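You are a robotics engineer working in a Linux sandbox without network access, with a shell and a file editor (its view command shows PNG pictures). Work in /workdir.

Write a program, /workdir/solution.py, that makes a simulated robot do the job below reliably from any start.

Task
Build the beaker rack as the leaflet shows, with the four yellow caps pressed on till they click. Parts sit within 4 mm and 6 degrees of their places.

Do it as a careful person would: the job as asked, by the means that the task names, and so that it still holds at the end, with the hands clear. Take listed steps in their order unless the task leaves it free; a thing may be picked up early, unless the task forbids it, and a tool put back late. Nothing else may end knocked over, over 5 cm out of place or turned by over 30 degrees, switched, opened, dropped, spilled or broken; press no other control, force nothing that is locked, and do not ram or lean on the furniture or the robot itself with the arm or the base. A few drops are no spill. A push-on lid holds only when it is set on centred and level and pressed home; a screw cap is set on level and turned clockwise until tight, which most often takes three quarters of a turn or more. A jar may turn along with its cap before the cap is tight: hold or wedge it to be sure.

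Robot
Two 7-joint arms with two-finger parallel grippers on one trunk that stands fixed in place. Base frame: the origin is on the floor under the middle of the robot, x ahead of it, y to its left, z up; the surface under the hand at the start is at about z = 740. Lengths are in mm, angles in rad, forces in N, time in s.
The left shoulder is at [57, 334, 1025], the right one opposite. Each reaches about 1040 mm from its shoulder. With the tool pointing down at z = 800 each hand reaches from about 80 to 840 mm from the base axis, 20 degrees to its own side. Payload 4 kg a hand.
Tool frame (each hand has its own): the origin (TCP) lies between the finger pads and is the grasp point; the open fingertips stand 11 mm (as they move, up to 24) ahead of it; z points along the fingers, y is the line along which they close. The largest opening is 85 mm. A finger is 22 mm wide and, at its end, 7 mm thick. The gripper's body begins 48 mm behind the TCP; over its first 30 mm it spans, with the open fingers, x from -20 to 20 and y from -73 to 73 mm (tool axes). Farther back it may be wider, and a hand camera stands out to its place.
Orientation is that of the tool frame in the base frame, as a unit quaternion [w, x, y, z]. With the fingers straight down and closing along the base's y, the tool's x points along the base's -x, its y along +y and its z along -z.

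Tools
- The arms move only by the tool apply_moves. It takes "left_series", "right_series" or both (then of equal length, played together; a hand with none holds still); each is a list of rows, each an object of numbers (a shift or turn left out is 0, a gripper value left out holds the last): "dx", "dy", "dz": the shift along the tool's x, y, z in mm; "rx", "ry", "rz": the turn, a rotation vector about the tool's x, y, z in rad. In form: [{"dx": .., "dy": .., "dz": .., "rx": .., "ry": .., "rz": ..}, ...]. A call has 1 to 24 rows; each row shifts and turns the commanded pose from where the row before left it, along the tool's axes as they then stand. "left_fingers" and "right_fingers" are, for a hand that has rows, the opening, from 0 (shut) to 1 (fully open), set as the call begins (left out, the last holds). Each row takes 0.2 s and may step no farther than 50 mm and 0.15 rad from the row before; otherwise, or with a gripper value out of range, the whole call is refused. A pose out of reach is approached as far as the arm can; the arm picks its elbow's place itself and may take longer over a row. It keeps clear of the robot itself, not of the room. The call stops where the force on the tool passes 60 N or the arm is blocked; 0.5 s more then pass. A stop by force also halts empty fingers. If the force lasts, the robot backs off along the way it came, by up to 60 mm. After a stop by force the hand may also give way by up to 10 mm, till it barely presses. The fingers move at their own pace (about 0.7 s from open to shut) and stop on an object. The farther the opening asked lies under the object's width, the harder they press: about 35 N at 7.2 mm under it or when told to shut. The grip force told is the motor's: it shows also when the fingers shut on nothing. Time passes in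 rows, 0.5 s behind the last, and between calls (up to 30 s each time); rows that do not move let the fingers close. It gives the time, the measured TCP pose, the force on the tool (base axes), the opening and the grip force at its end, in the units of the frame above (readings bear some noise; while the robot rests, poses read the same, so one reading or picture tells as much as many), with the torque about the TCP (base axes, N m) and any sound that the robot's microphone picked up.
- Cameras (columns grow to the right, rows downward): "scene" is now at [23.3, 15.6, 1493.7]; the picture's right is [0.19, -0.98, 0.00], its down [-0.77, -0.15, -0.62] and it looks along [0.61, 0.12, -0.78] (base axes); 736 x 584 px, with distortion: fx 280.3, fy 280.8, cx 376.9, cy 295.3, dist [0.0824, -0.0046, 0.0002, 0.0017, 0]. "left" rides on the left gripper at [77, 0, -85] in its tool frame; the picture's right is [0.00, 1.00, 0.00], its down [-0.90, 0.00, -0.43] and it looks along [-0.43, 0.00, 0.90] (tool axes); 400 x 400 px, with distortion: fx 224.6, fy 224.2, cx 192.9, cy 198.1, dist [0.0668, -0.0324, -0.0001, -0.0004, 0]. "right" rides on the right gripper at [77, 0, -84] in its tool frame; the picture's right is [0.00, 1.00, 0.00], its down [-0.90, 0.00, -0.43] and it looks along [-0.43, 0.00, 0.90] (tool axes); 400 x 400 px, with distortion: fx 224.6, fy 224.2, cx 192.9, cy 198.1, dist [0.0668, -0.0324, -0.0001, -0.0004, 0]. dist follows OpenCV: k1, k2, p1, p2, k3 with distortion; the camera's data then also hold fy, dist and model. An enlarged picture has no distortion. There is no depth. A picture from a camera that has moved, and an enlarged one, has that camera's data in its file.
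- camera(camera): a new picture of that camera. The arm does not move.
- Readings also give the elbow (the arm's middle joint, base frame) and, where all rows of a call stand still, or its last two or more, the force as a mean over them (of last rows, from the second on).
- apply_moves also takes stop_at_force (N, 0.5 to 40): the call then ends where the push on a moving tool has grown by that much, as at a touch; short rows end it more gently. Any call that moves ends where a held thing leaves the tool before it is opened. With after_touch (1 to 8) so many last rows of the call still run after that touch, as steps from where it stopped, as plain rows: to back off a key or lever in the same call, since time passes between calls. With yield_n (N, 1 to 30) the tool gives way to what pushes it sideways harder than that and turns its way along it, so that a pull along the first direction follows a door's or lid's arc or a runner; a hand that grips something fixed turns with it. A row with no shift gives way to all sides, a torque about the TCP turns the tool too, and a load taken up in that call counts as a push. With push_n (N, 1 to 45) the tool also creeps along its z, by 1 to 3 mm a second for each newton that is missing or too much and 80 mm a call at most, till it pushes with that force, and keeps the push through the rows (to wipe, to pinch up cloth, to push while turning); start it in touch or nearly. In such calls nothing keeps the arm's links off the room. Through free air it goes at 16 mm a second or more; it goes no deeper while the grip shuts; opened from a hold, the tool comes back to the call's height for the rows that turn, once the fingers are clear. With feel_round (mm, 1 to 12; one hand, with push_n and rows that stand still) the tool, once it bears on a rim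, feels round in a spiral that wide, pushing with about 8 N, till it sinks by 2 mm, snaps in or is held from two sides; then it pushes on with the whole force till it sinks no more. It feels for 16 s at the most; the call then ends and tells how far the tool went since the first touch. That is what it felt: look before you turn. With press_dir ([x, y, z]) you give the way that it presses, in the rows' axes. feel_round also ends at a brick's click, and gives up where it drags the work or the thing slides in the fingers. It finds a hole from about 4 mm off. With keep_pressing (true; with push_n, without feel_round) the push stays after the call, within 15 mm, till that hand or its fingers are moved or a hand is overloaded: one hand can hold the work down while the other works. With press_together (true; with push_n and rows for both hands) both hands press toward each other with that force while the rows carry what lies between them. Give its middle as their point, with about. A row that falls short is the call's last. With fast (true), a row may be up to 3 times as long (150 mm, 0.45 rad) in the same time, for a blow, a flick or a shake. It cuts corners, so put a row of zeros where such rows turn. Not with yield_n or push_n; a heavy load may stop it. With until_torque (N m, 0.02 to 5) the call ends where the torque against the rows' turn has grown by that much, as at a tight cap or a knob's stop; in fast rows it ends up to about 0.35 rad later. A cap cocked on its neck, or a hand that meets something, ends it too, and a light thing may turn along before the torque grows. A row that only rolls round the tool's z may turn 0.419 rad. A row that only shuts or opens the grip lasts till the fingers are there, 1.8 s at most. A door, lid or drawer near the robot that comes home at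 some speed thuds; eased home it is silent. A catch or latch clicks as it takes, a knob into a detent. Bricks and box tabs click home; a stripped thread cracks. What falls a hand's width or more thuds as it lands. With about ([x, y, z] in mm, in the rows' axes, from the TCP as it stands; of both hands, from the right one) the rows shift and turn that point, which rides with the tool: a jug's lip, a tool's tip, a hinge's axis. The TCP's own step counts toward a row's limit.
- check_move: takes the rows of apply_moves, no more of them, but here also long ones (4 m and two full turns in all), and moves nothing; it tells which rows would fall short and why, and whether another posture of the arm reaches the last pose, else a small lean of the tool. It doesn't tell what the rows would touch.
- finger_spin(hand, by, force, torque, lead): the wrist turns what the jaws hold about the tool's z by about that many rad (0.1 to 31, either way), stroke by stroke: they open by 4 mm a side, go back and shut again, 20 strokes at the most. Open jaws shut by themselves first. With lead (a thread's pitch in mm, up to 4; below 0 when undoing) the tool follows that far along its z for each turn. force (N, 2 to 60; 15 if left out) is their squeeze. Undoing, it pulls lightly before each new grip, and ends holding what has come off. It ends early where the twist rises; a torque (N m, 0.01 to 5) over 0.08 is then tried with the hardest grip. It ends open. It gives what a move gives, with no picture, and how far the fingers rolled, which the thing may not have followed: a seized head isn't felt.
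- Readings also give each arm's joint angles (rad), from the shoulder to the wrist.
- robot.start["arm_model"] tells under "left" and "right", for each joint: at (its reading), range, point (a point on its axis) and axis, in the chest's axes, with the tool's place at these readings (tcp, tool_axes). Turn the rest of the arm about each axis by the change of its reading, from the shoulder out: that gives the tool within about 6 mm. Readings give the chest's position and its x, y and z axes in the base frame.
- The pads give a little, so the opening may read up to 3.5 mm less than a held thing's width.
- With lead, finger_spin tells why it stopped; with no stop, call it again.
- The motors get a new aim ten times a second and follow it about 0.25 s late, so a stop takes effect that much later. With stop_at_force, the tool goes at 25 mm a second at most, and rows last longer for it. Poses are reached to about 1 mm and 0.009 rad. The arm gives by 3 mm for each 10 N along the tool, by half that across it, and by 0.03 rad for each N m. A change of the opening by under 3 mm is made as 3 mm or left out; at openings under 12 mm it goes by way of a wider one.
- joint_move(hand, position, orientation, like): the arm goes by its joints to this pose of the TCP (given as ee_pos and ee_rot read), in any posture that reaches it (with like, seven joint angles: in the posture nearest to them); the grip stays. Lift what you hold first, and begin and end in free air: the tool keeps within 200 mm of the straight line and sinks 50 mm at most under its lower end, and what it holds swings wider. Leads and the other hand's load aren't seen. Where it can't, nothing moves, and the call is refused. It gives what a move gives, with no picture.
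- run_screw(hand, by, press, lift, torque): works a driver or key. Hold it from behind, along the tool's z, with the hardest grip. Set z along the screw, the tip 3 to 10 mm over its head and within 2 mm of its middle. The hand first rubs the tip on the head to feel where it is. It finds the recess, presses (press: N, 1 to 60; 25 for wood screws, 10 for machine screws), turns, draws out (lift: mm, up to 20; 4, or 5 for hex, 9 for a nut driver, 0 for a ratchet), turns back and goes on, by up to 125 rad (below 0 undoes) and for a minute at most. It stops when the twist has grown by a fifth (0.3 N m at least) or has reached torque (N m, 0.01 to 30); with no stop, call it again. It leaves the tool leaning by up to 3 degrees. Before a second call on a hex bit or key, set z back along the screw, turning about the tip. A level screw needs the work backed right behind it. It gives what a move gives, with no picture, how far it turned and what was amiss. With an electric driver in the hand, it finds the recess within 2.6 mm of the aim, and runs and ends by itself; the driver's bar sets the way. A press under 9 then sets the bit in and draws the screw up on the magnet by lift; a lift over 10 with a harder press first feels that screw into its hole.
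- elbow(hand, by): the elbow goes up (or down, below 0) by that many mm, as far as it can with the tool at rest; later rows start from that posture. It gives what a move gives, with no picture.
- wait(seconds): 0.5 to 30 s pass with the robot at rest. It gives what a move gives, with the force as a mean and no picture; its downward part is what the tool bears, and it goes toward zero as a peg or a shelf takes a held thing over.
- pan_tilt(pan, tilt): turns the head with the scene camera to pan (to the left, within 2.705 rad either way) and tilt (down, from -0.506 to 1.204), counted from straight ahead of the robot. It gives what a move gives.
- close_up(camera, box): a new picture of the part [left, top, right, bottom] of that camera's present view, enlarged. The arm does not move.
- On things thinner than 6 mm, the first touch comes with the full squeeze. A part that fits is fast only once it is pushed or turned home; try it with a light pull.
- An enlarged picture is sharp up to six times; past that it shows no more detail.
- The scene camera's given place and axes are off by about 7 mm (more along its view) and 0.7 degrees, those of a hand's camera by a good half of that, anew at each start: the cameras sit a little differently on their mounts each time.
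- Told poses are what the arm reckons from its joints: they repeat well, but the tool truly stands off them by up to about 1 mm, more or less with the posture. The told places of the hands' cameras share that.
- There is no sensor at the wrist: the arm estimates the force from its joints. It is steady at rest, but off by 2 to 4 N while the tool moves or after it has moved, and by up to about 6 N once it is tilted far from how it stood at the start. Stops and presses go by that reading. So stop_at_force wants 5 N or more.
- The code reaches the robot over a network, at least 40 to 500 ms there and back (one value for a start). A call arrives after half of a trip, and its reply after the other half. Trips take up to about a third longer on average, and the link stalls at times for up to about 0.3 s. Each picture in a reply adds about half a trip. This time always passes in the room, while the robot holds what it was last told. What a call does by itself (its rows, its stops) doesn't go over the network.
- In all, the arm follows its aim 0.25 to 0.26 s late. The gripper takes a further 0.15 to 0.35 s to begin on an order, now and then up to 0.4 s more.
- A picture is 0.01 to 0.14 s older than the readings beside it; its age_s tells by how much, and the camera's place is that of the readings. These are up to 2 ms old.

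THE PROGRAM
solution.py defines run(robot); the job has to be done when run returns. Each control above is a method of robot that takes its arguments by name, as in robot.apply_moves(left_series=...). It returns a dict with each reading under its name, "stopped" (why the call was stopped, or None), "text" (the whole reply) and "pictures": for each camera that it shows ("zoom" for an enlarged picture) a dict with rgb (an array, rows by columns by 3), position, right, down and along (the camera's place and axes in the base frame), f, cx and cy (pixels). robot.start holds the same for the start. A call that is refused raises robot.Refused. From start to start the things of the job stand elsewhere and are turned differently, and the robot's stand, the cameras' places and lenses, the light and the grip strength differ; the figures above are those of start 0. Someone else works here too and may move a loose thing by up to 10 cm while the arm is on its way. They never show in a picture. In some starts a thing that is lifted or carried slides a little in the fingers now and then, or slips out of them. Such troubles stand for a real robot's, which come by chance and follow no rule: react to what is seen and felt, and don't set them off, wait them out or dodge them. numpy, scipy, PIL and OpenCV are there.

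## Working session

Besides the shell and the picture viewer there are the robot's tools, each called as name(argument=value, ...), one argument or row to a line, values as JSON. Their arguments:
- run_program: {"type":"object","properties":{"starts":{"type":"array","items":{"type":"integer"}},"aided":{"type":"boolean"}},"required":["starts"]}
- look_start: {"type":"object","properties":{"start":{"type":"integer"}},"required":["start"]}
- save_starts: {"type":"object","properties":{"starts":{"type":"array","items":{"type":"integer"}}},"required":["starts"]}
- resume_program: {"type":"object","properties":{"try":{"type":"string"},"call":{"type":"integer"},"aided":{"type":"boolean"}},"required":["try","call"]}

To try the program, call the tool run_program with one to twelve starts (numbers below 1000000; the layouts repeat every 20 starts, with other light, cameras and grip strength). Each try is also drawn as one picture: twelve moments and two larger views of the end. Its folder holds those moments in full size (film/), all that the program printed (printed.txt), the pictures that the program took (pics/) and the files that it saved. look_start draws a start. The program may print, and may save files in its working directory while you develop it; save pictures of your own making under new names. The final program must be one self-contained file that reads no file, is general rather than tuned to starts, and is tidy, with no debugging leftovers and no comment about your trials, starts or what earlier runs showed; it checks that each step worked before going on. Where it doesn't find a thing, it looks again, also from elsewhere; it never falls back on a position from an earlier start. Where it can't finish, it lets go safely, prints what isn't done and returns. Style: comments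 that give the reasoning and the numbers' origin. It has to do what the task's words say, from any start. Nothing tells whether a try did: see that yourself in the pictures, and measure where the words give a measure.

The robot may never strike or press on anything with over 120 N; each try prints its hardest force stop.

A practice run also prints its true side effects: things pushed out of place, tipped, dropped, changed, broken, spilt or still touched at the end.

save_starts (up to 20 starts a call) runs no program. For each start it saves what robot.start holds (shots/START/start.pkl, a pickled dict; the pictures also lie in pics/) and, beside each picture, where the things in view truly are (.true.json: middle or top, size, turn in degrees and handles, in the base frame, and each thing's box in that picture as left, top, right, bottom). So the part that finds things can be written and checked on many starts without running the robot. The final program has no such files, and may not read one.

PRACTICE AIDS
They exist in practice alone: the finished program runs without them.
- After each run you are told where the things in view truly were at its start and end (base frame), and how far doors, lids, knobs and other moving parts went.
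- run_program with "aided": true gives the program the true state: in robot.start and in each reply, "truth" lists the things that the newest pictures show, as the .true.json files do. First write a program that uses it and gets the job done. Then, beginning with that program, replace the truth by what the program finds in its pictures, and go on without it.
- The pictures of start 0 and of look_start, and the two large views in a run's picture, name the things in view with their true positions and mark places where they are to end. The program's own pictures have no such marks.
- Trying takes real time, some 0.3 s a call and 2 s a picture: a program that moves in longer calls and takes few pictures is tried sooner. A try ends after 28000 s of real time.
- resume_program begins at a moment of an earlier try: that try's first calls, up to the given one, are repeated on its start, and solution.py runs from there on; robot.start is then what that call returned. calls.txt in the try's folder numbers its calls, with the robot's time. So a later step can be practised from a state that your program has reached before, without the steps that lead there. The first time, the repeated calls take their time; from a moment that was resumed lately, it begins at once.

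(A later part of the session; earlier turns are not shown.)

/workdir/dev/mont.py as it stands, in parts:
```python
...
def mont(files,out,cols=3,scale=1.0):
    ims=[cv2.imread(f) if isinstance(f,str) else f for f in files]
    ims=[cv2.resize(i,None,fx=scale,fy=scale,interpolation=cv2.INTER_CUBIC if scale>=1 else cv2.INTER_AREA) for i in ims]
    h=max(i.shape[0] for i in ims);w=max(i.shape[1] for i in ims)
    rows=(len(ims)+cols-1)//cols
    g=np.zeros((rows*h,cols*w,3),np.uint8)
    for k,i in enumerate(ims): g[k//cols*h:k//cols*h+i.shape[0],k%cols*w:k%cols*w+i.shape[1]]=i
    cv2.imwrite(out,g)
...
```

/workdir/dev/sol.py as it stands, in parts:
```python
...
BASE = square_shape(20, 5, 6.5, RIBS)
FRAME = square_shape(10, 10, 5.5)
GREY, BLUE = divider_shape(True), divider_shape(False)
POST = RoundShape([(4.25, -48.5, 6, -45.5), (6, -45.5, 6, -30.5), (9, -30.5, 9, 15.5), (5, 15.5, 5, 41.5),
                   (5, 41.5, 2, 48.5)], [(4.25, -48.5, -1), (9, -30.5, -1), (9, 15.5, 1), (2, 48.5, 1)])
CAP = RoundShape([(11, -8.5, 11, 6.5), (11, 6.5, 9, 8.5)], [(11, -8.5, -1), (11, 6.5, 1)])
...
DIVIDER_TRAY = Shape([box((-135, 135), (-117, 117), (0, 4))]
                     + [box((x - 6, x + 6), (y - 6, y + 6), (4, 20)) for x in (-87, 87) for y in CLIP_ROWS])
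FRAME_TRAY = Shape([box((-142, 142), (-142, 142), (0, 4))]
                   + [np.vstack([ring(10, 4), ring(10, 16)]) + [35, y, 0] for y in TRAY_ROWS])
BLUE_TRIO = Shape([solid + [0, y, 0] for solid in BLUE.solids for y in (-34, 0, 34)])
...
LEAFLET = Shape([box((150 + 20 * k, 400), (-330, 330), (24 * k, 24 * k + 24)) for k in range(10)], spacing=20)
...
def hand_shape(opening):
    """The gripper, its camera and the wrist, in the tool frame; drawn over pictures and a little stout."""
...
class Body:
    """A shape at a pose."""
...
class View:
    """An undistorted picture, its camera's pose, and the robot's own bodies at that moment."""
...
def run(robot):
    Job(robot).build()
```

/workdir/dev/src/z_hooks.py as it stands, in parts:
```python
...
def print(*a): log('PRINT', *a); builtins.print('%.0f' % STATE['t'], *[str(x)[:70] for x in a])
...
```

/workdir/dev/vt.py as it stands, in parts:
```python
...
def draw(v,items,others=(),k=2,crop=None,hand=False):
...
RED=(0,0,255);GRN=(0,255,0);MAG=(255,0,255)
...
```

```bash
cd /workdir/dev && cat src/c_arm.py src/d_parts.py
```

```text
# ----------------------------------------------------------------------------------------- arms

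class Trouble(Exception):
    """A step did not go as planned, so the part has to be looked for and taken anew."""


def tool(position, yaw, pitch=0.0):
    """Fingers down, the camera's side towards `yaw`; a positive pitch tips the fingers that way."""
    return pose(position, yaw * UP) @ pose(turn=(np.pi, 0, 0)) @ pose(turn=(0, pitch, 0))


def way_out(T):
    """The steepest way up along which open pads slide off what lies between them."""
    return unit(UP - T[2, 1] * T[:3, 1])


def backed_off(T, by):
    return pose(by * way_out(T)) @ T


class Arm:
    # From the robot's arm model: upper arm, forearm, and the wrist's distance behind the TCP.
    UPPER, FORE, WRIST = 421.0, 314.0, 309.5

    def __init__(self, robot, side):
        self.robot, self.side, self.sign = robot, side, 1 if side == 'left' else -1
        start = robot.start
        self.shoulder = start['chest position'] + np.dot(start['arm_model'][side]['point'][1], start['chest axes'])
        self.heard = ''
        self.read(start)
        self.aim = self.pose
        self.lens = inv(self.pose) @ camera_pose(start['pictures'][side])

    def read(self, reply):
        w, x, y, z = reply[self.side + '_ee_rot']
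        self.pose = pose(reply[self.side + '_ee_pos'], Rotation.from_quat([x, y, z, w]).as_rotvec())
        self.force, self.opening = np.array(reply[self.side + '_force']), reply[self.side + '_opening']
        self.heard += str(reply.get('heard', ''))

    @property
    def body(self):
        return Body(hand_shape(round(self.opening)), self.pose)

    def yaw(self, T):
        """The camera side's azimuth, unwrapped about the middle of the last joint's range."""
        return wrap(np.arctan2(T[0, 1], -T[1, 1]), -0.5 * self.sign)

    def bearing(self, point):
        return np.arctan2(*(point - self.shoulder)[1::-1])

    def strain(self, T):
        """A cost that grows as a tool pose nears the arm's limits; 5 or more means that it won't do."""
        line = T[:3, 3] - self.WRIST * T[:3, 2] - self.shoulder
        span = norm(line)
        # The elbow stands above the line from shoulder to wrist; the wrist bends 2.04 rad at most.
        sag = np.arccos(np.clip((span ** 2 + self.FORE ** 2 - self.UPPER ** 2) / (2 * span * self.FORE), -1, 1))
        forearm = np.cos(sag) * unit(line) - np.sin(sag) * unit(UP - line[2] * line / span ** 2)
        bend, tilt = np.arccos(np.clip(forearm @ T[:3, 2], -1, 1)), np.arccos(np.clip(-T[2, 2], -1, 1))
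        twist = abs(self.yaw(T) - np.arctan2(line[1], line[0]) + 0.2 * self.sign)
        limits = ((span, 685, 728), (-span, -300, -255), (bend, 1.7, 1.98), (twist, 2.2, 2.85), (tilt, 0.85, 1.25))
        return 0.05 * twist + sum(5 * max(0, (value - easy) / (most - easy)) ** 2 for value, easy, most in limits)

    def between(self, A, B, step):
        """Poses from A to B. The yaw goes the way that keeps the last joint in range, not the shortest."""
        yaw_a, yaw_b = self.yaw(A), self.yaw(B)
        lean_a, lean_b = (pose(turn=-yaw * UP) @ pose(-T[:3, 3]) @ T for yaw, T in ((yaw_a, A), (yaw_b, B)))
        lean = six(inv(lean_a) @ lean_b)[3:]
        count = int(max(norm(B[:3, 3] - A[:3, 3]) / step, (abs(yaw_b - yaw_a) + norm(lean)) / 0.14)) + 1
        share = np.arange(1, count + 1)[:, None] / count
        return list(pose(A[:3, 3] + share * (B - A)[:3, 3], (yaw_a + share * (yaw_b - yaw_a)) * UP)
                    @ lean_a @ pose(turn=share * lean))

    def move(self, *goals, step=40.0, opening=None, **options):
        """Goes through the goals in straight lines; returns whether a touch has ended the move."""
        path = [self.aim]
        for goal in goals:
            path += self.between(path[-1], goal, step)
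        rows = [dict(zip(('dx', 'dy', 'dz', 'rx', 'ry', 'rz'), map(float, six(inv(a) @ b)))) for a, b in zip(path, path[1:])]
        if opening is not None:
            options[self.side + '_fingers'] = opening / 85
        for first in range(0, len(rows), 24):
            reply = self.robot.apply_moves(**{self.side + '_series': rows[first:first + 24]}, **options)
            self.read(reply)
            stopped, short = reply['stopped'], any('out of reach' in key for key in reply)
            if stopped or short:
                self.aim = self.pose
                if short or 'stop_at_force' not in options or 'left the tool' in stopped:
                    raise Trouble(stopped or 'out of reach')
                return True
        # Rows are relative, so errors would add up: while nothing pushes, the aim leans to the reading.
        self.aim = path[-1] @ pose(*np.split(six(inv(path[-1]) @ self.pose) * (0.5 if norm(self.force) < 4 else 0), 2))
        return False

    def grip(self, opening):
        self.read(self.robot.apply_moves(**{self.side + '_series': [{'dx': 0.0}], self.side + '_fingers': opening / 85}))

    def unwind(self):
        """Goes to a pose beside the work, with the last joint in the middle of its range."""
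        self.aim = tool((450, 430 * self.sign, 1030), 0)
        x, y, z, w = Rotation.from_matrix(self.aim[:3, :3]).as_quat()
        self.read(self.robot.joint_move(hand=self.side, position=list(map(float, self.aim[:3, 3])),
                                        orientation=list(map(float, (w, x, y, z))), like=[0, 0.2, 0, 1.8, 0, 1.1, 0]))

    def sighting(self, target, yaw, pitch, distance):
        """The tool pose from which the camera sees a point 0.2 rad above its axis, clear of the fingers."""
        T = tool((0, 0, 0), yaw, pitch)
        camera = T @ self.lens
        sight = np.cos(0.2) * camera[:3, 2] - np.sin(0.2) * camera[:3, 1]
        return pose(target - distance * sight - camera[:3, 3]) @ T

    def vantage(self, target, swing, pitch, distance):
        """A sighting swung aside from the arm's own direction, as far as the arm's reach allows."""
        options = [(abs(more) - share, self.sighting(target, self.bearing(target) + share * swing, pitch + more, distance))
                   for share in (1, 0.8, 0.6, 0.4) for more in np.arange(-0.45, 0.5, 0.15)]
        return min(options, key=lambda option: option[0] + self.strain(option[1]))[1]


# ------------------------------------------------------------------------------ parts and grasps

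Grasp = namedtuple('Grasp', 'pose width opening cost')      # the tool's pose in the part's frame
Kind = namedtuple('Kind', 'name shape colour turns lead_in grasps')
Plan = namedtuple('Plan', 'cost arm grasp pick place')


def grasp(point, yaw, pitch, bite, width, opening, cost=0.0, turned=np.eye(4)):
    """A grasp whose fingertips reach `bite` past a point. A slight pitch is best: the camera then looks down."""
    T = pose(point) @ turned @ tool((0, 0, 0), yaw, pitch) @ pose((bite - fingertip(width)) * UP)
    return Grasp(T, width, opening, cost + abs(pitch - 0.25))


def bite_for(depth, pitch):
    """The bite at which a pitched pad's lower corner, which has a 4 mm chamfer, goes just so deep."""
    c, s = abs(np.cos(pitch)), abs(np.sin(pitch))
    return (depth - 11 * s + 4 * min(c, s)) / c


PITCHES = (0.25, 0.15, 0.35, 0.05, 0.45, -0.1, 0.55, -0.25, 0.65)
# A post or cap that lies on its side is taken at 45 degrees, and stands once the hand has swung to
# the other 45 degrees. One that stands on its head needs two such swings.
SWINGS = np.pi / 4 * np.array([1, -1, 3, -3])

# Dividers go by their faces, in the middle if they may; a blue one half a cell aside, since the
# fingers have to fit between the grey ones.
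FACE_GRASPS = [grasp((x, 0, 10), 0, p, 12, 4, 18, abs(x) / 100) for x in (0, PITCH / 2, -PITCH / 2) for p in PITCHES]
# One that has fallen flat goes by its long edges, far enough aside to leave room for the other hand.
EDGE_GRASPS = [grasp((x, 0, 0), 0, p, bite, 56, opening, 2 * abs(p) - bite / 20 - opening / 100, pose(turn=(roll, 0, 0)))
               for x in (30, -30) for roll in (np.pi / 2, -np.pi / 2) for p in (0, 0.2, -0.2)
               for bite in (9, 5, 1.5) for opening in (70, 62)]
POST_GRASPS = ([grasp((0, 0, -4), 0, p, 12, 18, 36) for p in PITCHES]
               + [grasp((0, 0, z), 0, p, 3.5, 18, opening, 1 - opening / 100) for p in SWINGS for z in (-4, 6) for opening in (36, 26)])
# Caps and the frame are taken as deep as they may be: the pads end 2 to 3 mm above their undersides.
CAP_GRASPS = [grasp((0, 0, 0), 0, p, bite_for(6.5, p), 22, opening, 1 - opening / 50)
              for p in (*PITCHES, *SWINGS) for opening in (40, 30)]
FRAME_GRASPS = [grasp((0, 115, 0), yaw, p, bite_for(7.5, p), 10, 30, p) for yaw in (0, np.pi) for p in (0.15, 0.05, 0.3, -0.1)]

# `turns` is how many turns about its upright a part may be set in by; `lead_in` is how far above its
# seat it first meets the ribs, the grey dividers, the hole's rim or the pins' tips.
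GREY_DIVIDER = Kind('grey divider', GREY, 'grey', 2, 35, FACE_GRASPS)
BLUE_DIVIDER = Kind('blue divider', BLUE, 'blue', 2, 56, FACE_GRASPS)
CORNER_POST = Kind('post', POST, 'grey', 24, 20, POST_GRASPS)
TOP_FRAME = Kind('top frame', FRAME, 'beige', 4, 32, FRAME_GRASPS)
POST_CAP = Kind('cap', CAP, 'yellow', 24, 11, CAP_GRASPS)


class Part(Body):
    """A piece of the kit: where it is believed to be, and its seat in the base's frame."""

    def __init__(self, kind, where, seat):
        super().__init__(kind.shape, where, kind.colour)
        self.kind, self.seat, self.first_pose = kind, seat, where
        self.known, self.seated = True, False
        self.symmetries = pose(turn=np.arange(kind.turns)[:, None] * 2 * np.pi / kind.turns * UP)

    def nearest(self, T):
        """Of the poses that look the same as T, the one nearest to the part's present turn."""
        if self.shape.is_round:
            return spun(T, self.pose[:3, 0])
        return max(T @ self.symmetries, key=lambda same: same[:3, 0] @ self.pose[:3, 0])


def clearance(hand, bodies):
    """The least gap between a hand and the table or any of these bodies."""
    points = carry(hand.pose, hand.shape.points)
    gap = points[:, 2].min() - TABLE
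    for body in bodies:
        near = points[norm(points - body.pose[:3, 3], axis=1) < body.shape.radius + 5]
        if len(near):
            theirs = carry(body.pose, body.shape.points)
            gap = min(gap, body.distance(near).min(), hand.distance(theirs).min())
    return gap


def height_map(bodies):
    """A function that gives the height of the highest thing within 16 mm of each point."""
    def cells(points):
        return np.clip((points[:, :2] + [0, 1000]) / 4, 0, 499).round().astype(np.int32)

    heights = np.full((500, 500), TABLE, np.float32)
    for solid in sorted((carry(b.pose, s) for b in bodies for s in b.shape.solids), key=lambda s: s[:, 2].max()):
        cv2.fillConvexPoly(heights, cv2.convexHull(cells(solid)), float(solid[:, 2].max()))
    heights = cv2.dilate(heights, np.ones((9, 9), np.uint8))
    return lambda points: heights[tuple(cells(points).T[::-1])]
```

```bash
cd /workdir/dev && cat src/e_job.py src/z_hooks.py; cat build.sh; cat vt.py
```

```text
# -------------------------------------------------------------------------------------- the job

class Job:
    SEEN = 0.33         # a right fit has 0.45 or more of its edges borne out, a wrong one mostly under 0.25
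    ABOVE = 20.0        # the gap under a carried part: a slide in the fingers may take up 15 mm of it
    ATTEMPTS = 8

    def __init__(self, robot):
        self.robot = robot
        self.arms = [Arm(robot, 'right'), Arm(robot, 'left')]
        self.mounts = {camera: np.eye(4) for camera in ('scene', 'left', 'right')}
        self.base, self.parts, self.furniture = None, [], []
        self.held = {}          # for each hand that holds something: the part and its pose in the tool frame
        self.blocked = []       # tool poses that were tried in vain

    def other(self, arm):
        return self.arms[1 - self.arms.index(arm)]

    def things(self, but=None):
        return [body for body in [self.base, *self.furniture, *self.parts] if body is not but]

    # ---- looking

    def look(self, arm, centre, radius):
        """A picture by a hand's camera (or the scene's, for None), enlarged to a ball about a point."""
        name = arm.side if arm else 'scene'
        lens = self.robot.start['pictures'][name]
        camera = (arm.pose @ arm.lens if arm else camera_pose(lens)) @ self.mounts[name]
        x, y, depth = carry(inv(camera), centre)
        slope = np.array([x, y]) / depth
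        middle = [lens['cx'], lens['cy']] + lens['f'] * slope * (1 + lens['dist'][0] * slope @ slope)
        size = np.array(lens['rgb'].shape[1::-1])
        half = size * np.clip(lens['f'] * radius / depth / size.min(), 1 / 12, 1 / 2)   # sharp up to six times
        middle = np.clip(middle, half, size - half)
        reply = self.robot.close_up(camera=name, box=[int(round(v)) for v in (*(middle - half), *(middle + half))])
        return View(reply['pictures']['zoom'], self.mounts[name], [a.body for a in self.arms])

    def look_from(self, arm, centre, radius, swing, pitch, distance):
        self.travel(arm, arm.vantage(centre, swing, pitch, distance), opening=85)
        return self.look(arm, centre, radius)

    def survey(self):
        """Finds the base, calibrates the cameras on it, and finds the parts on their trays."""
        for arm in self.arms:
            arm.unwind()
        self.calibrate()
        centre = self.base.pose[:3, 3]
        view = self.look(None, centre, 420)

        def find_level(shape, colour, z, others):
            where = np.c_[RNG.uniform(-250, 250, 40000), RNG.uniform(-550, 550, 40000), np.zeros(40000)]
            seeds = pose(where + [*centre[:2], z], RNG.uniform(-0.8, 0.8, (40000, 1)) * UP)
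            return seek(shape, colour, seeds, (20, 20, 0.3, 0.002, 0.002, 0.2), [view], others)[0]

        frame = find_level(FRAME, 'beige', TABLE + 14, [self.base])
        rows = find_level(BLUE_TRIO, 'blue', TABLE + 32, [self.base]) @ pose((0, 51, 0))
        self.furniture += [Body(FRAME_TRAY, raised(frame, -14)), Body(DIVIDER_TRAY, raised(rows, -32))]
        # The leaflet's order. Seen from above, its blue dividers run away from the reader. The seats'
        # heights over the base's middle follow from its floor (5 mm) and the posts' shoulders.
        slots = (PITCH, 0, -PITCH)
        self.parts = (
            [Part(GREY_DIVIDER, rows @ pose((0, y, 0)), pose((x, 0, 13), np.pi / 2 * UP)) for y, x in zip(CLIP_ROWS[:3], slots)]
            + [Part(BLUE_DIVIDER, rows @ pose((0, y, 0)), pose((0, slot, 13))) for y, slot in zip(CLIP_ROWS[3:], slots)]
            + [Part(CORNER_POST, frame @ pose((35, y, 38.5)), pose(c + 48.5 * UP)) for y, c in zip(TRAY_ROWS, CORNERS)]
            + [Part(TOP_FRAME, frame, pose(75 * UP))]
            + [Part(POST_CAP, frame @ pose((-35, y, -1.5)), pose(c + 94.5 * UP)) for y, c in zip(TRAY_ROWS, CORNERS)])

    def calibrate(self):
        """Works out how the cameras truly sit, from the base as seen from three sides by each hand."""
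        view = self.look(None, np.array([550, 0, TABLE]), 420)
        rough, quality = seek_base(view, [])
        if quality < self.SEEN:
            raise Trouble('the base was not found')
        self.base = Body(BASE, rough, 'beige')
        self.furniture = [Body(LEAFLET, pose((*rough[:2, 3], TABLE)))]
        centre = rough[:3, 3] + 20 * UP
        views = [('scene', self.look(None, centre, 190))]
        for arm in self.arms:
            views += [(arm.side, self.look_from(arm, centre, 190, swing * arm.sign, pitch, 300))
                      for swing, pitch in ((-1.4, 0.35), (0, 0.7), (1.4, 0.35))]
            self.stand_by(arm)
        sights = [(name, view, *seek_base(view, [])) for name, view in views]
        sights = [(name, view, view.project(carry(T, BASE.corners[::11]))) for name, view, T, quality in sights
                  if quality > self.SEEN and apart(BASE, T, rough) < 50]

        def unpack(x):
            return (pose((x[0], x[1], TABLE + 20), x[2] * UP),
                    {name: pose(m[:3], m[3:]) for name, m in zip(self.mounts, x[3:].reshape(3, 6))})

        def misfit(x):
            base, mounts = unpack(x)
            errors = [x[3:] / np.tile([5, 5, 8, 0.01, 0.01, 0.01], 3)]      # how far off the mounts are said to be
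            for name, view, seen in sights:
                view.camera = view.told @ mounts[name]
                errors.append((view.project(carry(base, BASE.corners[::11])) - seen).ravel())
            return np.concatenate(errors)

        start = np.r_[six(rough)[[0, 1, 5]], np.zeros(18)]
        self.base.pose, self.mounts = unpack(least_squares(misfit, start, x_scale='jac', loss='soft_l1').x)

    def views_of_rack(self, arm, part):
        """Pictures by all three cameras, brought to agree on where the base is.

        The arms know their places to a millimetre or so only, which is half of what the parts allow.
        Returns the views, and the correction that was needed for this arm's.
        """
        centre, others = part.pose[:3, 3], self.things(but=self.base)
        scene = self.look(None, self.base.pose[:3, 3] + 40 * UP, 175)
        where, quality = fit(BASE, 'beige', level_guess(self.base.pose, 2, 0.01), [scene], others)
        if quality < self.SEEN:
            where, quality = seek_base(scene, [])
            if quality < self.SEEN:
                raise Trouble('the base is out of sight')
            where = refine(BASE, where, level_guess(tool_level(where), 3, 0.02), [scene], others)[0]
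        where = tool_level(where)
        for body in [p for p in self.parts if p.seated] + [self.base]:
            body.pose = where @ inv(self.base.pose) @ body.pose
        views = [scene]
        for looker in (self.other(arm), arm):
            view = self.look(looker, centre - 20 * UP, max(part.shape.radius + 45, 100))
            seen, quality = fit(BASE, 'beige', Guess(where, (1.5, 1.5, 1, 0.003, 0.003, 0.006)), [view], others)
            correction = where @ inv(seen) if quality > self.SEEN else np.eye(4)
            view.camera = correction @ view.camera
            views.append(view)
        return views, correction

    def find(self, part):
        """Looks for a part that may lie in any way: first near where it was last, then farther out."""
        others = self.things(but=part)
        for reach in (110, 220, 400):
            centre = np.r_[part.pose[:2, 3], TABLE + 25]
            arm = self.arms[int(centre[1] > self.base.pose[1, 3])]
            for each in self.arms:
                self.stand_by(each)
            radius = reach + part.shape.radius
            views = [self.look(None, centre, radius)]
            views += [self.look_from(arm, centre, radius, swing, 0.45, 200 + radius / 2) for swing in (-1.2, 1.2)]
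            T, quality = seek(part.shape, part.colour, strewn(part.shape, centre, reach), (20, 20, 20, 0.5, 0.5, 0.5), views, others)
            if quality < 0.7 * self.SEEN:
                continue
            radius = part.shape.radius + 40
            views = [self.look_from(arm, T[:3, 3], radius, swing, 0.5, 250) for swing in (1.4, 0, -1.4)]
            T, quality = fit(part.shape, part.colour, Guess(T, np.r_[3, 3, 3, 3 / part.shape.levers]), views, others)
            if quality > self.SEEN:
                part.pose, part.known = T, True
                return
        raise Trouble('it was not found')

    # ---- moving

    def travel(self, arm, goal, opening=None):
        """Up, across and down, no higher than the hand and its load need to clear what lies between."""
        points = hand_shape(round(opening or arm.opening)).points[::4]
        part, in_hand = self.held.get(arm, (None, None))
        if part:
            points = np.vstack([points, carry(in_hand, part.shape.points)])
        height = height_map(self.things(but=part))
        level = max(T[2, 3] + (height(carry(T, points)) - carry(T, points)[:, 2]).max() + self.ABOVE
                    for T in [arm.aim] + arm.between(arm.aim, goal, 25))
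        stops = [raised(T, level - T[2, 3]) for T in (arm.aim, goal) if level > T[2, 3] + 1]
        try:
            arm.move(*stops, goal, goal, step=30 if part else 45, opening=opening)
        finally:
            if part:
                part.pose = arm.pose @ in_hand

    def stand_by(self, arm):
        """The idle hand waits on its own side, out of the way, with its camera on the rack."""
        T = arm.sighting(self.base.pose[:3, 3] + 40 * UP, arm.sign * np.pi / 2, -0.7, 450)
        if abs(T - arm.aim).max() > 10:
            self.travel(arm, T, opening=85)

    def best_pose(self, arm, poses, grasp, bodies, part=None):
        """The cheapest of these tool poses, for the arm's reach and the room about the fingers."""
        def ease(T):
            tried = sum(norm((T - B)[:3, 3]) < 12 and abs(T - B)[:3, :3].max() < 0.2 for B in self.blocked)
            return max(arm.strain(T), arm.strain(backed_off(T, 75))) + 1.5 * tried

        best = (np.inf, None)
        for cost, T in sorted(((ease(T), T) for T in poses), key=lambda option: option[0]):
            if cost >= min(best[0], 5):
                break
            gap = min(clearance(Body(hand_shape(grasp.opening), T), bodies + [part] * bool(part)),
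                      clearance(Body(hand_shape(grasp.width), T), bodies))
            cost += 0.1 * max(0, 4 - gap) + (5 if gap < 0.3 else 0)
            if cost < best[0]:
                best = (cost, T)
        return best

    def plan(self, part, grasps, places, arms):
        """The arm and grasp that suit both the part as it lies and one of the tool poses `places(arm, grasp, pick)`."""
        best = Plan(5, None, None, None, None)
        options = [(g.cost + 0.003 * max(0, arm.sign * (self.base.pose - part.pose)[1, 3]), arm, g) for arm in arms for g in grasps]
        least = min(option[0] for option in options)
        for cost, arm, g in sorted(options, key=lambda option: option[0]):
            if cost - least >= best.cost:
                break
            bodies = self.things(but=part) + [self.other(arm).body] * (self.other(arm) in self.held)
            pick_cost, pick = self.best_pose(arm, part.pose @ part.symmetries @ g.pose, g, bodies, part)
            if cost - least + pick_cost < best.cost:
                place_cost, place = self.best_pose(arm, places(arm, g, pick), g, self.things(but=part))
                if cost - least + pick_cost + place_cost < best.cost:
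                    best = Plan(cost - least + pick_cost + place_cost, arm, g, pick, place)
        return best if best.arm else None

    def take(self, part, plan):
        """Grips the part, after a last look from just above it, since it may have been moved meanwhile."""
        arm, giver = plan.arm, self.other(plan.arm)
        if giver not in self.held:
            self.stand_by(giver)
        self.travel(arm, backed_off(plan.pick, 75), opening=plan.grasp.opening)
        views = [self.look(arm, part.pose[:3, 3], part.shape.radius + 40)]
        guess = level_guess(part.pose, 4, 0.025)
        if giver in self.held:
            views.append(self.look(giver, part.pose[:3, 3], part.shape.radius + 40))
            guess = held_guess(part.pose, giver.pose)
        where, quality = fit(part.shape, part.colour, guess, views, self.things(but=part))
        if quality < self.SEEN:
            raise Trouble('it is not where it was')
        pick, part.pose = where @ inv(part.pose) @ plan.pick, where
        arm.move(backed_off(pick, 40))
        if arm.move(pick, step=5, stop_at_force=10):
            if norm((arm.pose - pick)[:3, 3]) > 4:
                self.blocked.append(pick)
                raise Trouble('something is in the way of the fingers')
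            # The fingertips advance as they close, and must not dig into what they have touched.
            arm.move(backed_off(arm.pose, 0.5 + fingertip(plan.grasp.width) - fingertip(plan.grasp.opening)))
        arm.grip(0)
        if abs(arm.opening - plan.grasp.width) > min(3.5, plan.grasp.width / 2):
            self.blocked.append(pick)
            raise Trouble('the fingers missed it')
        self.held[arm] = (part, inv(pick) @ part.pose)
        if giver in self.held:
            del self.held[giver]
            giver.grip(85)
            giver.move(giver.aim @ pose(-70 * UP))
            self.stand_by(giver)
        else:
            arm.move(backed_off(arm.aim, 20), step=10)

    def let_go(self, arm, opening):
        self.held.pop(arm, None)
        arm.grip(opening)
        arm.move(backed_off(arm.aim, 20), backed_off(arm.aim, 70), step=20)

    def insert(self, part, plan):
        """Lines the held part up over its seat by sight, lowers it till it touches, and lets go."""
        arm, above = plan.arm, part.kind.lead_in + self.ABOVE
        self.travel(arm, raised(plan.place, above))
        for _ in range(6):
            views, correction = self.views_of_rack(arm, part)
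            guess = held_guess(correction @ arm.pose @ self.held[arm][1], correction @ arm.pose)
            part.pose, quality = fit(part.shape, part.colour, guess, views, self.things(but=part))
            if quality < self.SEEN:
                raise Trouble('it is not seen in the hand')
            self.held[arm] = (part, inv(correction @ arm.pose) @ part.pose)
            seat = part.nearest(self.base.pose @ part.seat)
            hover = raised(seat, above) @ inv(part.pose) @ arm.aim
            if apart(part.shape, part.pose, raised(seat, above)) > 5:
                arm.move(hover, hover, step=15)     # a large correction is checked by another look
                part.pose = raised(seat, above)
                continue
            floor = (raised(seat, 0) @ inv(part.pose) @ arm.pose)[2, 3]
            arm.move(hover, raised(hover, 6 - self.ABOVE), step=10)
            arm.move(raised(hover, -above - 4), step=3, stop_at_force=8)
            if arm.pose[2, 3] - floor < 2.5:
                part.pose = seat
                self.let_go(arm, plan.grasp.opening)
                return
            arm.move(hover, hover, step=15)
        raise Trouble('it does not go in')

    def check(self, arm, part):
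        """Looks whether the part sits; the task allows 4 mm."""
        views, _ = self.views_of_rack(arm, part)
        guess = Guess(part.nearest(self.base.pose @ part.seat), np.r_[2, 2, 3, 1.5 / part.shape.levers])
        part.pose, quality = fit(part.shape, part.colour, guess, views, self.things(but=part))
        if quality < self.SEEN or apart(part.shape, part.pose, guess.pose) > 3.5:
            raise Trouble('it does not sit')
        part.seated = True

    def click(self, arm, cap):
        """Presses a cap home with the shut fingertips: between the pads it would slide before it clicks."""
        top = cap.pose[:3, 3] + 8.5 * UP
        poses = [tool(top, arm.yaw(arm.aim) + turn, pitch) @ pose((7 * (pitch > 0), 0, -fingertip(0)))
                 for pitch in (0, 0.15, 0.3, 0.45) for turn in (0, 0.5, -0.5)]
        press = min(poses, key=lambda T: arm.strain(raised(T, 20)) + 3 * norm(T[:2, 2]))
        for force in (30, 40, 40):
            if 'snap' in arm.heard:
                return
            arm.move(raised(press, 30), raised(press, 6), opening=0, step=15)
            arm.move(raised(press, -17), step=1.5, stop_at_force=force)
            arm.move(raised(press, 30), step=15)
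        if 'snap' not in arm.heard:
            raise Trouble('it does not click')

    def install(self, part):
        def seats(arm, g, pick):
            return self.base.pose @ part.seat @ part.symmetries @ g.pose

        if not part.known:
            self.find(part)
        plan = self.plan(part, part.kind.grasps, seats, self.arms)
        if not plan:
            raise Trouble('there is no way to take it')
        plan.arm.heard = ''
        self.take(part, plan)
        self.insert(part, plan)
        self.check(plan.arm, part)
        if part.kind is POST_CAP:
            self.click(plan.arm, part)

    def build(self):
        self.survey()
        for part in self.parts:
            for attempt in range(self.ATTEMPTS):
                try:
                    self.install(part)
                    break
                except Trouble as trouble:
                    print(f'{part.kind.name}: {trouble}')
                    part.known = part.seated = False
                    for arm in self.arms:
                        if arm.aim[2, 3] < 950:
                            self.let_go(arm, min(85, arm.opening + 14))
            else:
                print(f'Not done: the {part.kind.name} and all that comes after it.')
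                break
        for arm in self.arms:
            self.stand_by(arm)


def tool_level(T):
    return pose((*T[:2, 3], TABLE + 20), np.arctan2(T[1, 0], T[0, 0]) * UP)


def held_guess(where, hand):
    """A held part may have slid and turned between the pads, but hardly across them."""
    return Guess(where, (4, 1, 5, 0.015, 0.06, 0.012), hand)


def strewn(shape, centre, reach, count=40000):
    """Random poses about a point: standing, lying or leaning, a little above the table."""
    tilt = np.where(RNG.random(count) < 0.5, RNG.choice([0, 0.5, 0.5, 1], count), RNG.random(count)) * np.pi
    slope = RNG.normal(0, 0.12, count)
    turn = Rotation.from_euler('ZYX', np.c_[RNG.uniform(-np.pi, np.pi, count), slope, tilt])
    poses = pose(centre + RNG.normal(0, reach / 2, (count, 3)), turn.as_rotvec())
    poses[:, 2, 3] = TABLE + RNG.exponential(18, count) - (poses[:, 2, :3] @ shape.corners.T).min(1)
    return poses


def run(robot):
    Job(robot).build()


# ======================================================================== development hooks
import pickle, time, traceback, builtins, os
np.set_printoptions(suppress=True, precision=1, linewidth=200)
STATE = dict(n=0, t=0, truth=None, t0=time.time(), fits=0)
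def log(*a): open('log.txt', 'a').write('%6.1f %5.0f ' % (STATE['t'], time.time() - STATE['t0']) + ' '.join(map(str, a)) + '\n')
def print(*a): log('PRINT', *a); builtins.print('%.0f' % STATE['t'], *[str(x)[:70] for x in a])
NAMES = {id(BASE): 'BASE', id(FRAME): 'FRAME', id(GREY): 'GREY', id(BLUE): 'BLUE', id(POST): 'POST', id(CAP): 'CAP', id(BLUE_TRIO): 'BLUE_TRIO',
         id(LEAFLET): 'LEAFLET', id(FRAME_TRAY): 'FRAME_TRAY', id(DIVIDER_TRAY): 'DIVIDER_TRAY'}
TN = dict(BASE='rack base', FRAME='top frame', GREY='lower divider', BLUE='upper divider', POST='corner post', CAP='post cap', BLUE_TRIO='upper divider')
def desc(T): s = six(T); return '%.1f %.1f %.1f | %.1f %.1f %.1f' % (*s[:3], *np.degrees(s[3:]))
def versus(name, T):
    c = [x for x in STATE['truth'] or [] if x['name'] == TN[name]]
    if not c: return ''
    x = min(c, key=lambda x: norm(T[:3, 3] - x['centre']))
    return 'ERR %s yaw %.1f tilt %.1f/%s' % (T[:3, 3] - x['centre'], wrap(np.degrees(np.arctan2(T[1, 0], T[0, 0])) - x['yaw'], 0, 90) * (name not in 'POST CAP'), np.degrees(np.arccos(np.clip(T[2, 2], -1, 1))), x['tilt'])
class Spy:
    def __init__(s, r): s.r = r; s.start = r.start; s.Refused = r.Refused; STATE['truth'] = r.start.get('truth')
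    def __getattr__(s, name):
        def call(**kw):
            o = getattr(s.r, name)(**kw); STATE['n'] += 1; STATE['t'] = o.get('time_s', STATE['t'])
            if o.get('truth'): STATE['truth'] = o['truth']
            extra = {k: str(v)[:90] for k, v in o.items() if k not in s.start and k != 'truth' and 'allow' not in k and 'mean' not in k and name != 'close_up' and 'stopped' not in k}
            if name != 'close_up' and (o['stopped'] or extra or 'stop_at_force' in kw):
                side = 'left' if 'left_series' in kw or kw.get('hand') == 'left' else 'right'
                log('  call', STATE['n'], side, o.get(side + '_ee_pos'), 'F', o.get(side + '_force'), o.get(side + '_opening'), (o['stopped'] or '')[:80], extra or '')
            return o
        return call
_vinit = View.__init__
def vinit(self, picture, mount, bodies):
    _vinit(self, picture, mount, bodies); self.no = STATE['n']
    d = {k: v for k, v in picture.items() if k != 'rgb'}; d['png'] = cv2.imencode('.png', picture['rgb'])[1]
    d['hands'] = [(b.pose, round(a.opening)) for b, a in zip(bodies, STATE['job'].arms)]; d['mount'] = mount; d['truth'] = STATE['truth']
    pickle.dump(d, open('v%03d.pkl' % self.no, 'wb'))
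View.__init__ = vinit
def record(kind, shape, views, others, args, res, t):
    name = NAMES[id(shape)]; STATE['fits'] += 1
    pickle.dump(dict(no=STATE['fits'], kind=kind, shape=name, views=[(v.no, v.camera) for v in views], others=[(NAMES[id(b.shape)], b.pose, b.colour) for b in others],
                     args=args, res=res, truth=STATE['truth'], where=traceback.extract_stack()[-3].name), open('fits.pkl', 'ab'))
    log(' #%d' % STATE['fits'], kind, name, [v.no for v in views], 'q %.2f' % res[1], desc(res[0]), versus(name, res[0]), '%.1fs' % (time.time() - t))
_fit, _seek, _seek_base = fit, seek, seek_base
def fit(shape, colour, guess, views, others):
    t = time.time(); r = _fit(shape, colour, guess, views, others); record('fit', shape, views, others, (colour, guess.pose, guess.spread, guess.pose @ guess.pivot), r, t); return r
def seek(shape, colour, seeds, spread, views, others):
    t = time.time(); r = _seek(shape, colour, seeds, spread, views, others); record('seek', shape, views, others, (colour, seeds[:, :3, 3].mean(0), seeds[:, :2, 3].std(), spread), r, t); return r
def seek_base(view, others):
    t = time.time(); r = _seek_base(view, others); record('seek_base', BASE, [view], others, (), r, t); return r
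def traced(name):
    f = getattr(Job, name)
    def g(self, *a, **k):
        t = time.time(); part = next((x for x in a if isinstance(x, Part)), None)
        if name != 'plan': log(name.upper(), part and part.kind.name, part and self.parts.index(part), 'call', STATE['n'])
        r = f(self, *a, **k)
        if name == 'plan': log('PLAN', r and ('%.2f' % r.cost, r.arm.side, r.grasp[1:3], 'pick', r.pick[:3, 3], 'yaw %.0f' % np.degrees(r.arm.yaw(r.pick)), (100 * r.pick[:3, 2]).round(), 'place yaw %.0f' % np.degrees(r.arm.yaw(r.place)), (100 * r.place[:3, 2]).round()), '%.1fs' % (time.time() - t))
        if name == 'calibrate': log('MOUNTS', {k: desc(v) for k, v in self.mounts.items()}, versus('BASE', self.base.pose))
        return r
    setattr(Job, name, g)
for _n in ('calibrate', 'plan', 'take', 'insert', 'check', 'find', 'click', 'hand_over', 'lay_down'):
    if hasattr(Job, _n): traced(_n)
_jinit = Job.__init__
def jinit(self, robot): STATE['job'] = self; _jinit(self, robot)
Job.__init__ = jinit
_run = run
def run(robot):
    try: _run(Spy(robot))
    except Exception: log(traceback.format_exc()); builtins.print(traceback.format_exc()[-500:])
    log('END calls', STATE['n'])
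    for x in STATE['truth'] or []: log('  ', x['name'], x['centre'], x['yaw'], x['tilt'])
#!/bin/bash
# build.sh [extra hook files]: dev build with logging
cd /workdir/dev; cat src/[a-y]_*.py > sol.py; cat sol.py src/z_hooks.py "$@" > ../solution.py; python -c "
import sys; sys.path.insert(0,'/workdir'); import solution"; rm -rf /workdir/__pycache__
"""helpers for offline tests"""
import sys,pickle,glob,time,json
import numpy as np,cv2
np.set_printoptions(suppress=True,precision=2,linewidth=200)
src=''.join(open(f).read() for f in sorted(glob.glob('/workdir/dev/src/[a-y]_*.py')))
open('/workdir/dev/sol.py','w').write(src)
sys.path.insert(0,'/workdir/dev')
from sol import *
from mont import mont
def oldview(f,mount=np.eye(4),opening=85):
    p=pickle.load(open(f,'rb')); b=[]
    if 'tp' in p:
        T=np.eye(4);T[:3,:3]=p['tR'];T[:3,3]=p['tp']; b=[Body(hand_shape(opening),T)]
    v=View(p,mount,b); v.raw=p['rgb']; return v
def draw(v,items,others=(),k=2,crop=None,hand=False):
    im=cv2.resize(np.ascontiguousarray(v.raw[:,:,::-1]),None,fx=k,fy=k,interpolation=cv2.INTER_CUBIC)
    im=(255*(im/255.)**0.8).astype(np.uint8); al=[]
    for sh,T,col in items:
        i=v.visible(sh,T,others); uv=v.project(carry(v.posed(sh,T),sh.points[i]))
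        for u in (uv+0.5)*k-0.5: cv2.circle(im,tuple(int(x) for x in np.round(u*16)),12,col,-1,cv2.LINE_AA,4)
        al.append((v.project(carry(T,sh.corners))+0.5)*k)
    if hand:
        for b in v.robot_bodies:
            for s in b.shape.solids:
                P=carry(b.pose,s); P=P[(P-v.eye)@v.camera[:3,2]>5]
                if len(P)>2: cv2.polylines(im,[cv2.convexHull(((v.project(P)+0.5)*k).astype(np.int32))],True,(0,255,0),1)
    if crop:
        a=np.vstack(al); lo=np.clip(a.min(0)-crop,0,np.array(im.shape[1::-1])-20).astype(int); hi=np.maximum(a.max(0)+crop,lo+20).astype(int); im=im[lo[1]:hi[1],lo[0]:hi[0]]
    return im
RED=(0,0,255);GRN=(0,255,0);MAG=(255,0,255)
def desc(T): s=six(T); return '%7.1f %7.1f %6.1f | %6.2f %6.2f %7.2f'%(*s[:3],*np.degrees(s[3:]))
```

```bash
cd /workdir && ls runs/013_start0 | head -50; ls runs/013_start0 | wc -l; head -40 runs/013_start0/log.txt | cut -c1-200; cat dev/mont.py; python -c "
import numpy as np; np.set_printoptions(suppress=True,precision=2)
print(np.load('dev/rc.npy'),np.load('dev/lc.npy'))"
```

```text
calls.txt
film
film.png
fits.pkl
log.txt
pics
printed.txt
solution.py
v003.pkl
v004.pkl
v006.pkl
v008.pkl
v010.pkl
v013.pkl
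v015.pkl
v017.pkl
v019.pkl
v022.pkl
v028.pkl
v029.pkl
v030.pkl
v032.pkl
v033.pkl
v034.pkl
v038.pkl
v039.pkl
v040.pkl
v044.pkl
v045.pkl
v046.pkl
v050.pkl
v051.pkl
v052.pkl
v056.pkl
v057.pkl
v058.pkl
v066.pkl
v068.pkl
v070.pkl
v072.pkl
v074.pkl
v076.pkl
v078.pkl
v084.pkl
v085.pkl
v086.pkl
v088.pkl
v089.pkl
v090.pkl
v094.pkl
193
  15.1     6 CALIBRATE None None call 2
  15.1     8  #1 seek_base BASE [3] q 0.68 469.1 65.4 755.1 | 0.6 -0.5 0.6 ERR [ 6.1 15.4 -4.9] yaw -0.4 tilt 0.8/0 0.3s
  51.7    27  #2 seek_base BASE [4] q 0.69 468.8 65.1 755.0 | 0.6 -0.4 0.6 ERR [ 5.8 15.1 -5. ] yaw -0.4 tilt 0.7/0 0.3s
  51.7    27  #3 seek_base BASE [6] q 0.42 462.4 49.0 759.7 | 0.1 0.8 0.5 ERR [-0.6 -1.  -0.3] yaw -0.5 tilt 0.8/0 0.3s
  51.7    28  #4 seek_base BASE [8] q 0.34 461.9 48.9 759.0 | 0.5 0.1 0.8 ERR [-1.1 -1.1 -1. ] yaw -0.2 tilt 0.5/0 0.3s
  51.7    28  #5 seek_base BASE [10] q 0.40 461.3 50.3 759.0 | -0.3 -0.7 0.6 ERR [-1.7  0.3 -1. ] yaw -0.4 tilt 0.8/0 0.3s
  51.7    28  #6 seek_base BASE [13] q 0.41 462.3 52.2 758.3 | 1.0 0.2 0.1 ERR [-0.7  2.2 -1.7] yaw -0.9 tilt 1.0/0 0.3s
  51.7    29  #7 seek_base BASE [15] q 0.45 465.0 52.2 756.5 | 0.1 -2.2 0.0 ERR [ 2.   2.2 -3.5] yaw -1.0 tilt 2.2/0 0.3s
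  51.7    29  #8 seek_base BASE [17] q 0.41 460.6 54.5 757.7 | 3.0 0.3 0.2 ERR [-2.4  4.5 -2.3] yaw -0.8 tilt 3.0/0 0.3s
  51.7    29 MOUNTS {'scene': '3.0 -2.3 -8.1 | -0.4 0.6 0.0', 'left': '-4.0 -4.9 -4.5 | -1.2 1.2 -0.1', 'right': '-2.9 -3.6 -0.7 | -0.4 0.3 0.5'} ERR [-1.1  0.9  0. ] yaw -0.8 tilt 0.0/0
  51.7    31  #9 seek FRAME [19] q 0.79 467.2 349.5 753.2 | 0.2 -0.2 -3.1 ERR [ 2.2  1.5 -0.8] yaw -0.1 tilt 0.3/0 0.6s
  51.7    32  #10 seek BLUE_TRIO [19] q 0.75 438.1 -288.6 771.5 | -0.4 -0.2 2.3 ERR [-1.9  0.4 -0.5] yaw -0.7 tilt 0.4/0 0.5s
  51.7    32 PLAN ('0.08', 'right', (4, 18), 'pick', array([ 429.4, -152.7,  792.7]), 'yaw 2', array([ 25.,   0., -97.]), 'place yaw 90', array([ -0.,  25., -97.])) 0.1s
  51.7    32 TAKE grey divider 0 call 19
  62.2    36  #11 fit GREY [22] q 0.72 432.1 -152.7 770.8 | -0.3 -0.2 2.2 ERR [-0.9  0.3 -1.2] yaw -0.8 tilt 0.4/0 0.0s
  66.5    37   call 24 right [429.5, -152.6, 792.7] F [-0.4, -1.3, 0.1] 18.1  
  69.4    40 INSERT grey divider 0 call 26
  73.3    45  #12 fit BASE [28] q 0.67 461.8 50.8 759.7 | 0.0 0.1 0.2 ERR [-1.2  0.8 -0.3] yaw -0.8 tilt 0.1/0 0.1s
  73.3    46  #13 fit BASE [29] q 0.66 464.5 44.5 760.1 | -1.4 -0.4 1.3 ERR [ 1.5 -5.5  0.1] yaw 0.3 tilt 1.4/0 0.2s
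  73.3    47  #14 fit BASE [30] q 0.48 465.4 57.3 760.1 | -0.2 0.3 0.2 ERR [2.4 7.3 0.1] yaw -0.8 tilt 0.4/0 0.2s
  73.3    48  #15 fit GREY [28, 29, 30] q 0.52 513.7 51.0 836.2 | -0.8 -0.4 89.6 ERR [-5.3 -1.   7.2] yaw -0.4 tilt 0.8/0 0.3s
  77.1    50  #16 fit BASE [32] q 0.68 462.0 50.9 759.8 | -0.0 -0.0 0.2 ERR [-1.   0.9 -0.2] yaw -0.8 tilt 0.0/0 0.1s
  77.1    51  #17 fit BASE [33] q 0.66 464.4 44.4 760.2 | -1.4 -0.4 1.3 ERR [ 1.4 -5.6  0.2] yaw 0.3 tilt 1.4/0 0.2s
  77.1    52  #18 fit BASE [34] q 0.47 464.7 56.5 761.7 | 0.1 0.1 0.3 ERR [1.7 6.5 1.7] yaw -0.7 tilt 0.1/0 0.2s
  77.1    52  #19 fit GREY [32, 33, 34] q 0.55 519.6 52.1 825.8 | 0.5 0.5 90.2 ERR [-4.4  0.1  4.8] yaw -0.8 tilt 0.7/1 0.2s
  83.0    55   call 36 right [523.7, 47.0, 828.5] F [-1.3, 0.3, 0.2] 4.1 stopped in row 4 (right hand): the force on the tool changed by as much as was a 
  84.4    58  #20 fit BASE [38] q 0.64 461.7 50.9 759.4 | 0.0 0.3 0.2 ERR [-1.3  0.9 -0.6] yaw -0.8 tilt 0.3/0 0.1s
  84.4    59  #21 fit BASE [39] q 0.67 464.4 44.7 760.3 | -1.4 -0.4 1.3 ERR [ 1.4 -5.3  0.3] yaw 0.3 tilt 1.4/0 0.2s
  84.4    60  #22 fit BASE [40] q 0.47 464.6 57.1 761.0 | -0.2 0.1 0.2 ERR [1.6 7.1 1. ] yaw -0.8 tilt 0.2/0 0.1s
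  84.4    60  #23 fit GREY [38, 39, 40] q 0.52 518.8 50.8 828.5 | -0.2 -0.6 90.5 ERR [-4.2 -0.2  5.5] yaw -0.5 tilt 0.6/0 0.2s
  89.8    62   call 42 right [523.3, 47.9, 828.2] F [0.3, -0.2, 0.9] 4.1 stopped in row 4 (right hand): the force on the tool changed by as much as was a 
  91.3    65  #24 fit BASE [44] q 0.65 462.0 50.9 759.8 | -0.0 -0.0 0.2 ERR [-1.   0.9 -0.2] yaw -0.8 tilt 0.0/0 0.1s
  91.3    66  #25 fit BASE [45] q 0.67 464.4 44.7 760.4 | -1.4 -0.4 1.3 ERR [ 1.4 -5.3  0.4] yaw 0.3 tilt 1.4/0 0.2s
  91.3    67  #26 fit BASE [46] q 0.46 465.0 57.0 761.0 | -0.0 0.2 0.3 ERR [2. 7. 1.] yaw -0.7 tilt 0.2/0 0.2s
  91.3    67  #27 fit GREY [44, 45, 46] q 0.55 518.4 50.1 828.1 | -0.2 0.9 89.8 ERR [-4.6  0.1  5.1] yaw -0.2 tilt 0.8/1 0.2s
  96.8    70   call 48 right [524.1, 47.9, 828.4] F [-0.7, -1.1, -1.2] 4.1 stopped in row 4 (right hand): the force on the tool changed by as much as was a 
  98.2    73  #28 fit BASE [50] q 0.66 461.8 50.9 759.6 | -0.0 0.1 0.2 ERR [-1.2  0.9 -0.4] yaw -0.8 tilt 0.1/0 0.1s
  98.2    74  #29 fit BASE [51] q 0.67 464.4 44.6 760.4 | -1.4 -0.4 1.3 ERR [ 1.4 -5.4  0.4] yaw 0.3 tilt 1.4/0 0.2s
  98.2    75  #30 fit BASE [52] q 0.46 465.0 57.2 760.7 | -0.3 0.1 0.1 ERR [2.  7.2 0.7] yaw -0.9 tilt 0.3/0 0.2s
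  98.2    75  #31 fit GREY [50, 51, 52] q 0.53 518.9 51.1 828.4 | 0.2 -0.7 90.4 ERR [-4.1  0.1  5.4] yaw -0.6 tilt 0.7/1 0.2s
import sys,cv2,numpy as np
def mont(files,out,cols=3,scale=1.0):
    ims=[cv2.imread(f) if isinstance(f,str) else f for f in files]
    ims=[cv2.resize(i,None,fx=scale,fy=scale,interpolation=cv2.INTER_CUBIC if scale>=1 else cv2.INTER_AREA) for i in ims]
    h=max(i.shape[0] for i in ims);w=max(i.shape[1] for i in ims)
    rows=(len(ims)+cols-1)//cols
    g=np.zeros((rows*h,cols*w,3),np.uint8)
    for k,i in enumerate(ims): g[k//cols*h:k//cols*h+i.shape[0],k%cols*w:k%cols*w+i.shape[1]]=i
    cv2.imwrite(out,g)
if __name__=='__main__':
    mont(sys.argv[4:],sys.argv[1],int(sys.argv[2]),float(sys.argv[3]))
[ -1.91  -1.99  11.39   0.84   7.17   7.98 462.13  49.98   0.   779.95
 107.91] [  2.17   3.19  -6.47   4.     3.49  -6.16 462.01  51.27   0.01 779.46
 107.92]
```

```bash
cd /workdir/dev && cat >> vt.py <<'EOF'
SH=dict(BASE=BASE,FRAME=FRAME,GREY=GREY,BLUE=BLUE,POST=POST,CAP=CAP,BLUE_TRIO=BLUE_TRIO,LEAFLET=LEAFLET,FRAME_TRAY=FRAME_TRAY,DIVIDER_TRAY=DIVIDER_TRAY)
def rdir(run): return glob.glob('/workdir/runs/%s*'%run)[0] if not run.startswith('/') else run
def loadview(run,no,camera=None,mount=None):
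    p=pickle.load(open('%s/v%03d.pkl'%(rdir(run),no),'rb')); p['rgb']=cv2.imdecode(p['png'],cv2.IMREAD_COLOR)
    v=View(p,p['mount'] if mount is None else mount,[Body(hand_shape(o),T) for T,o in p['hands']]); v.raw=p['rgb']; v.truth=p['truth']; v.no=no; v.p=p
    if camera is not None: v.camera=camera
    return v
def loadfits(run):
    f=open(rdir(run)+'/fits.pkl','rb'); out={}
    while True:
        try: d=pickle.load(f); out[d['no']]=d
        except EOFError: return out
def fitctx(run,d):
    return SH[d['shape']],[loadview(run,n,c) for n,c in d['views']],[Body(SH[n],T,c) for n,T,c in d['others']]
EOF
cat > t10.py <<'EOF'
from vt import *
F=loadfits('013')
ims=[]
for k in range(2,9):
    sh,vs,ot=fitctx('013',F[k]); v=vs[0]
    print(k,v.f,v.centre,v.size,v.p.keys())
    ims.append(draw(v,[(sh,F[k]['res'][0],RED)],k=1.2)[:480,:600])
mont(ims[1:],'/tmp/a.png',3)
EOF
python t10.py
```

```text
2 1298.0 [313.7 139.7] [736 582] dict_keys(['position', 'right', 'down', 'along', 'f', 'cx', 'cy', 'age_s', 'png', 'hands', 'mount', 'truth', 'rgb'])
3 315.6 [200.2 262.2] [400 400] dict_keys(['position', 'right', 'down', 'along', 'f', 'cx', 'cy', 'age_s', 'png', 'hands', 'mount', 'truth', 'rgb'])
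4 315.6 [199.6 260.9] [400 400] dict_keys(['position', 'right', 'down', 'along', 'f', 'cx', 'cy', 'age_s', 'png', 'hands', 'mount', 'truth', 'rgb'])
5 315.6 [200.2 260.9] [400 400] dict_keys(['position', 'right', 'down', 'along', 'f', 'cx', 'cy', 'age_s', 'png', 'hands', 'mount', 'truth', 'rgb'])
6 315.6 [200.2 260.9] [400 400] dict_keys(['position', 'right', 'down', 'along', 'f', 'cx', 'cy', 'age_s', 'png', 'hands', 'mount', 'truth', 'rgb'])
7 316.7 [200.3 261.8] [400 400] dict_keys(['position', 'right', 'down', 'along', 'f', 'cx', 'cy', 'age_s', 'png', 'hands', 'mount', 'truth', 'rgb'])
8 315.8 [200.2 260.3] [400 400] dict_keys(['position', 'right', 'down', 'along', 'f', 'cx', 'cy', 'age_s', 'png', 'hands', 'mount', 'truth', 'rgb'])
```

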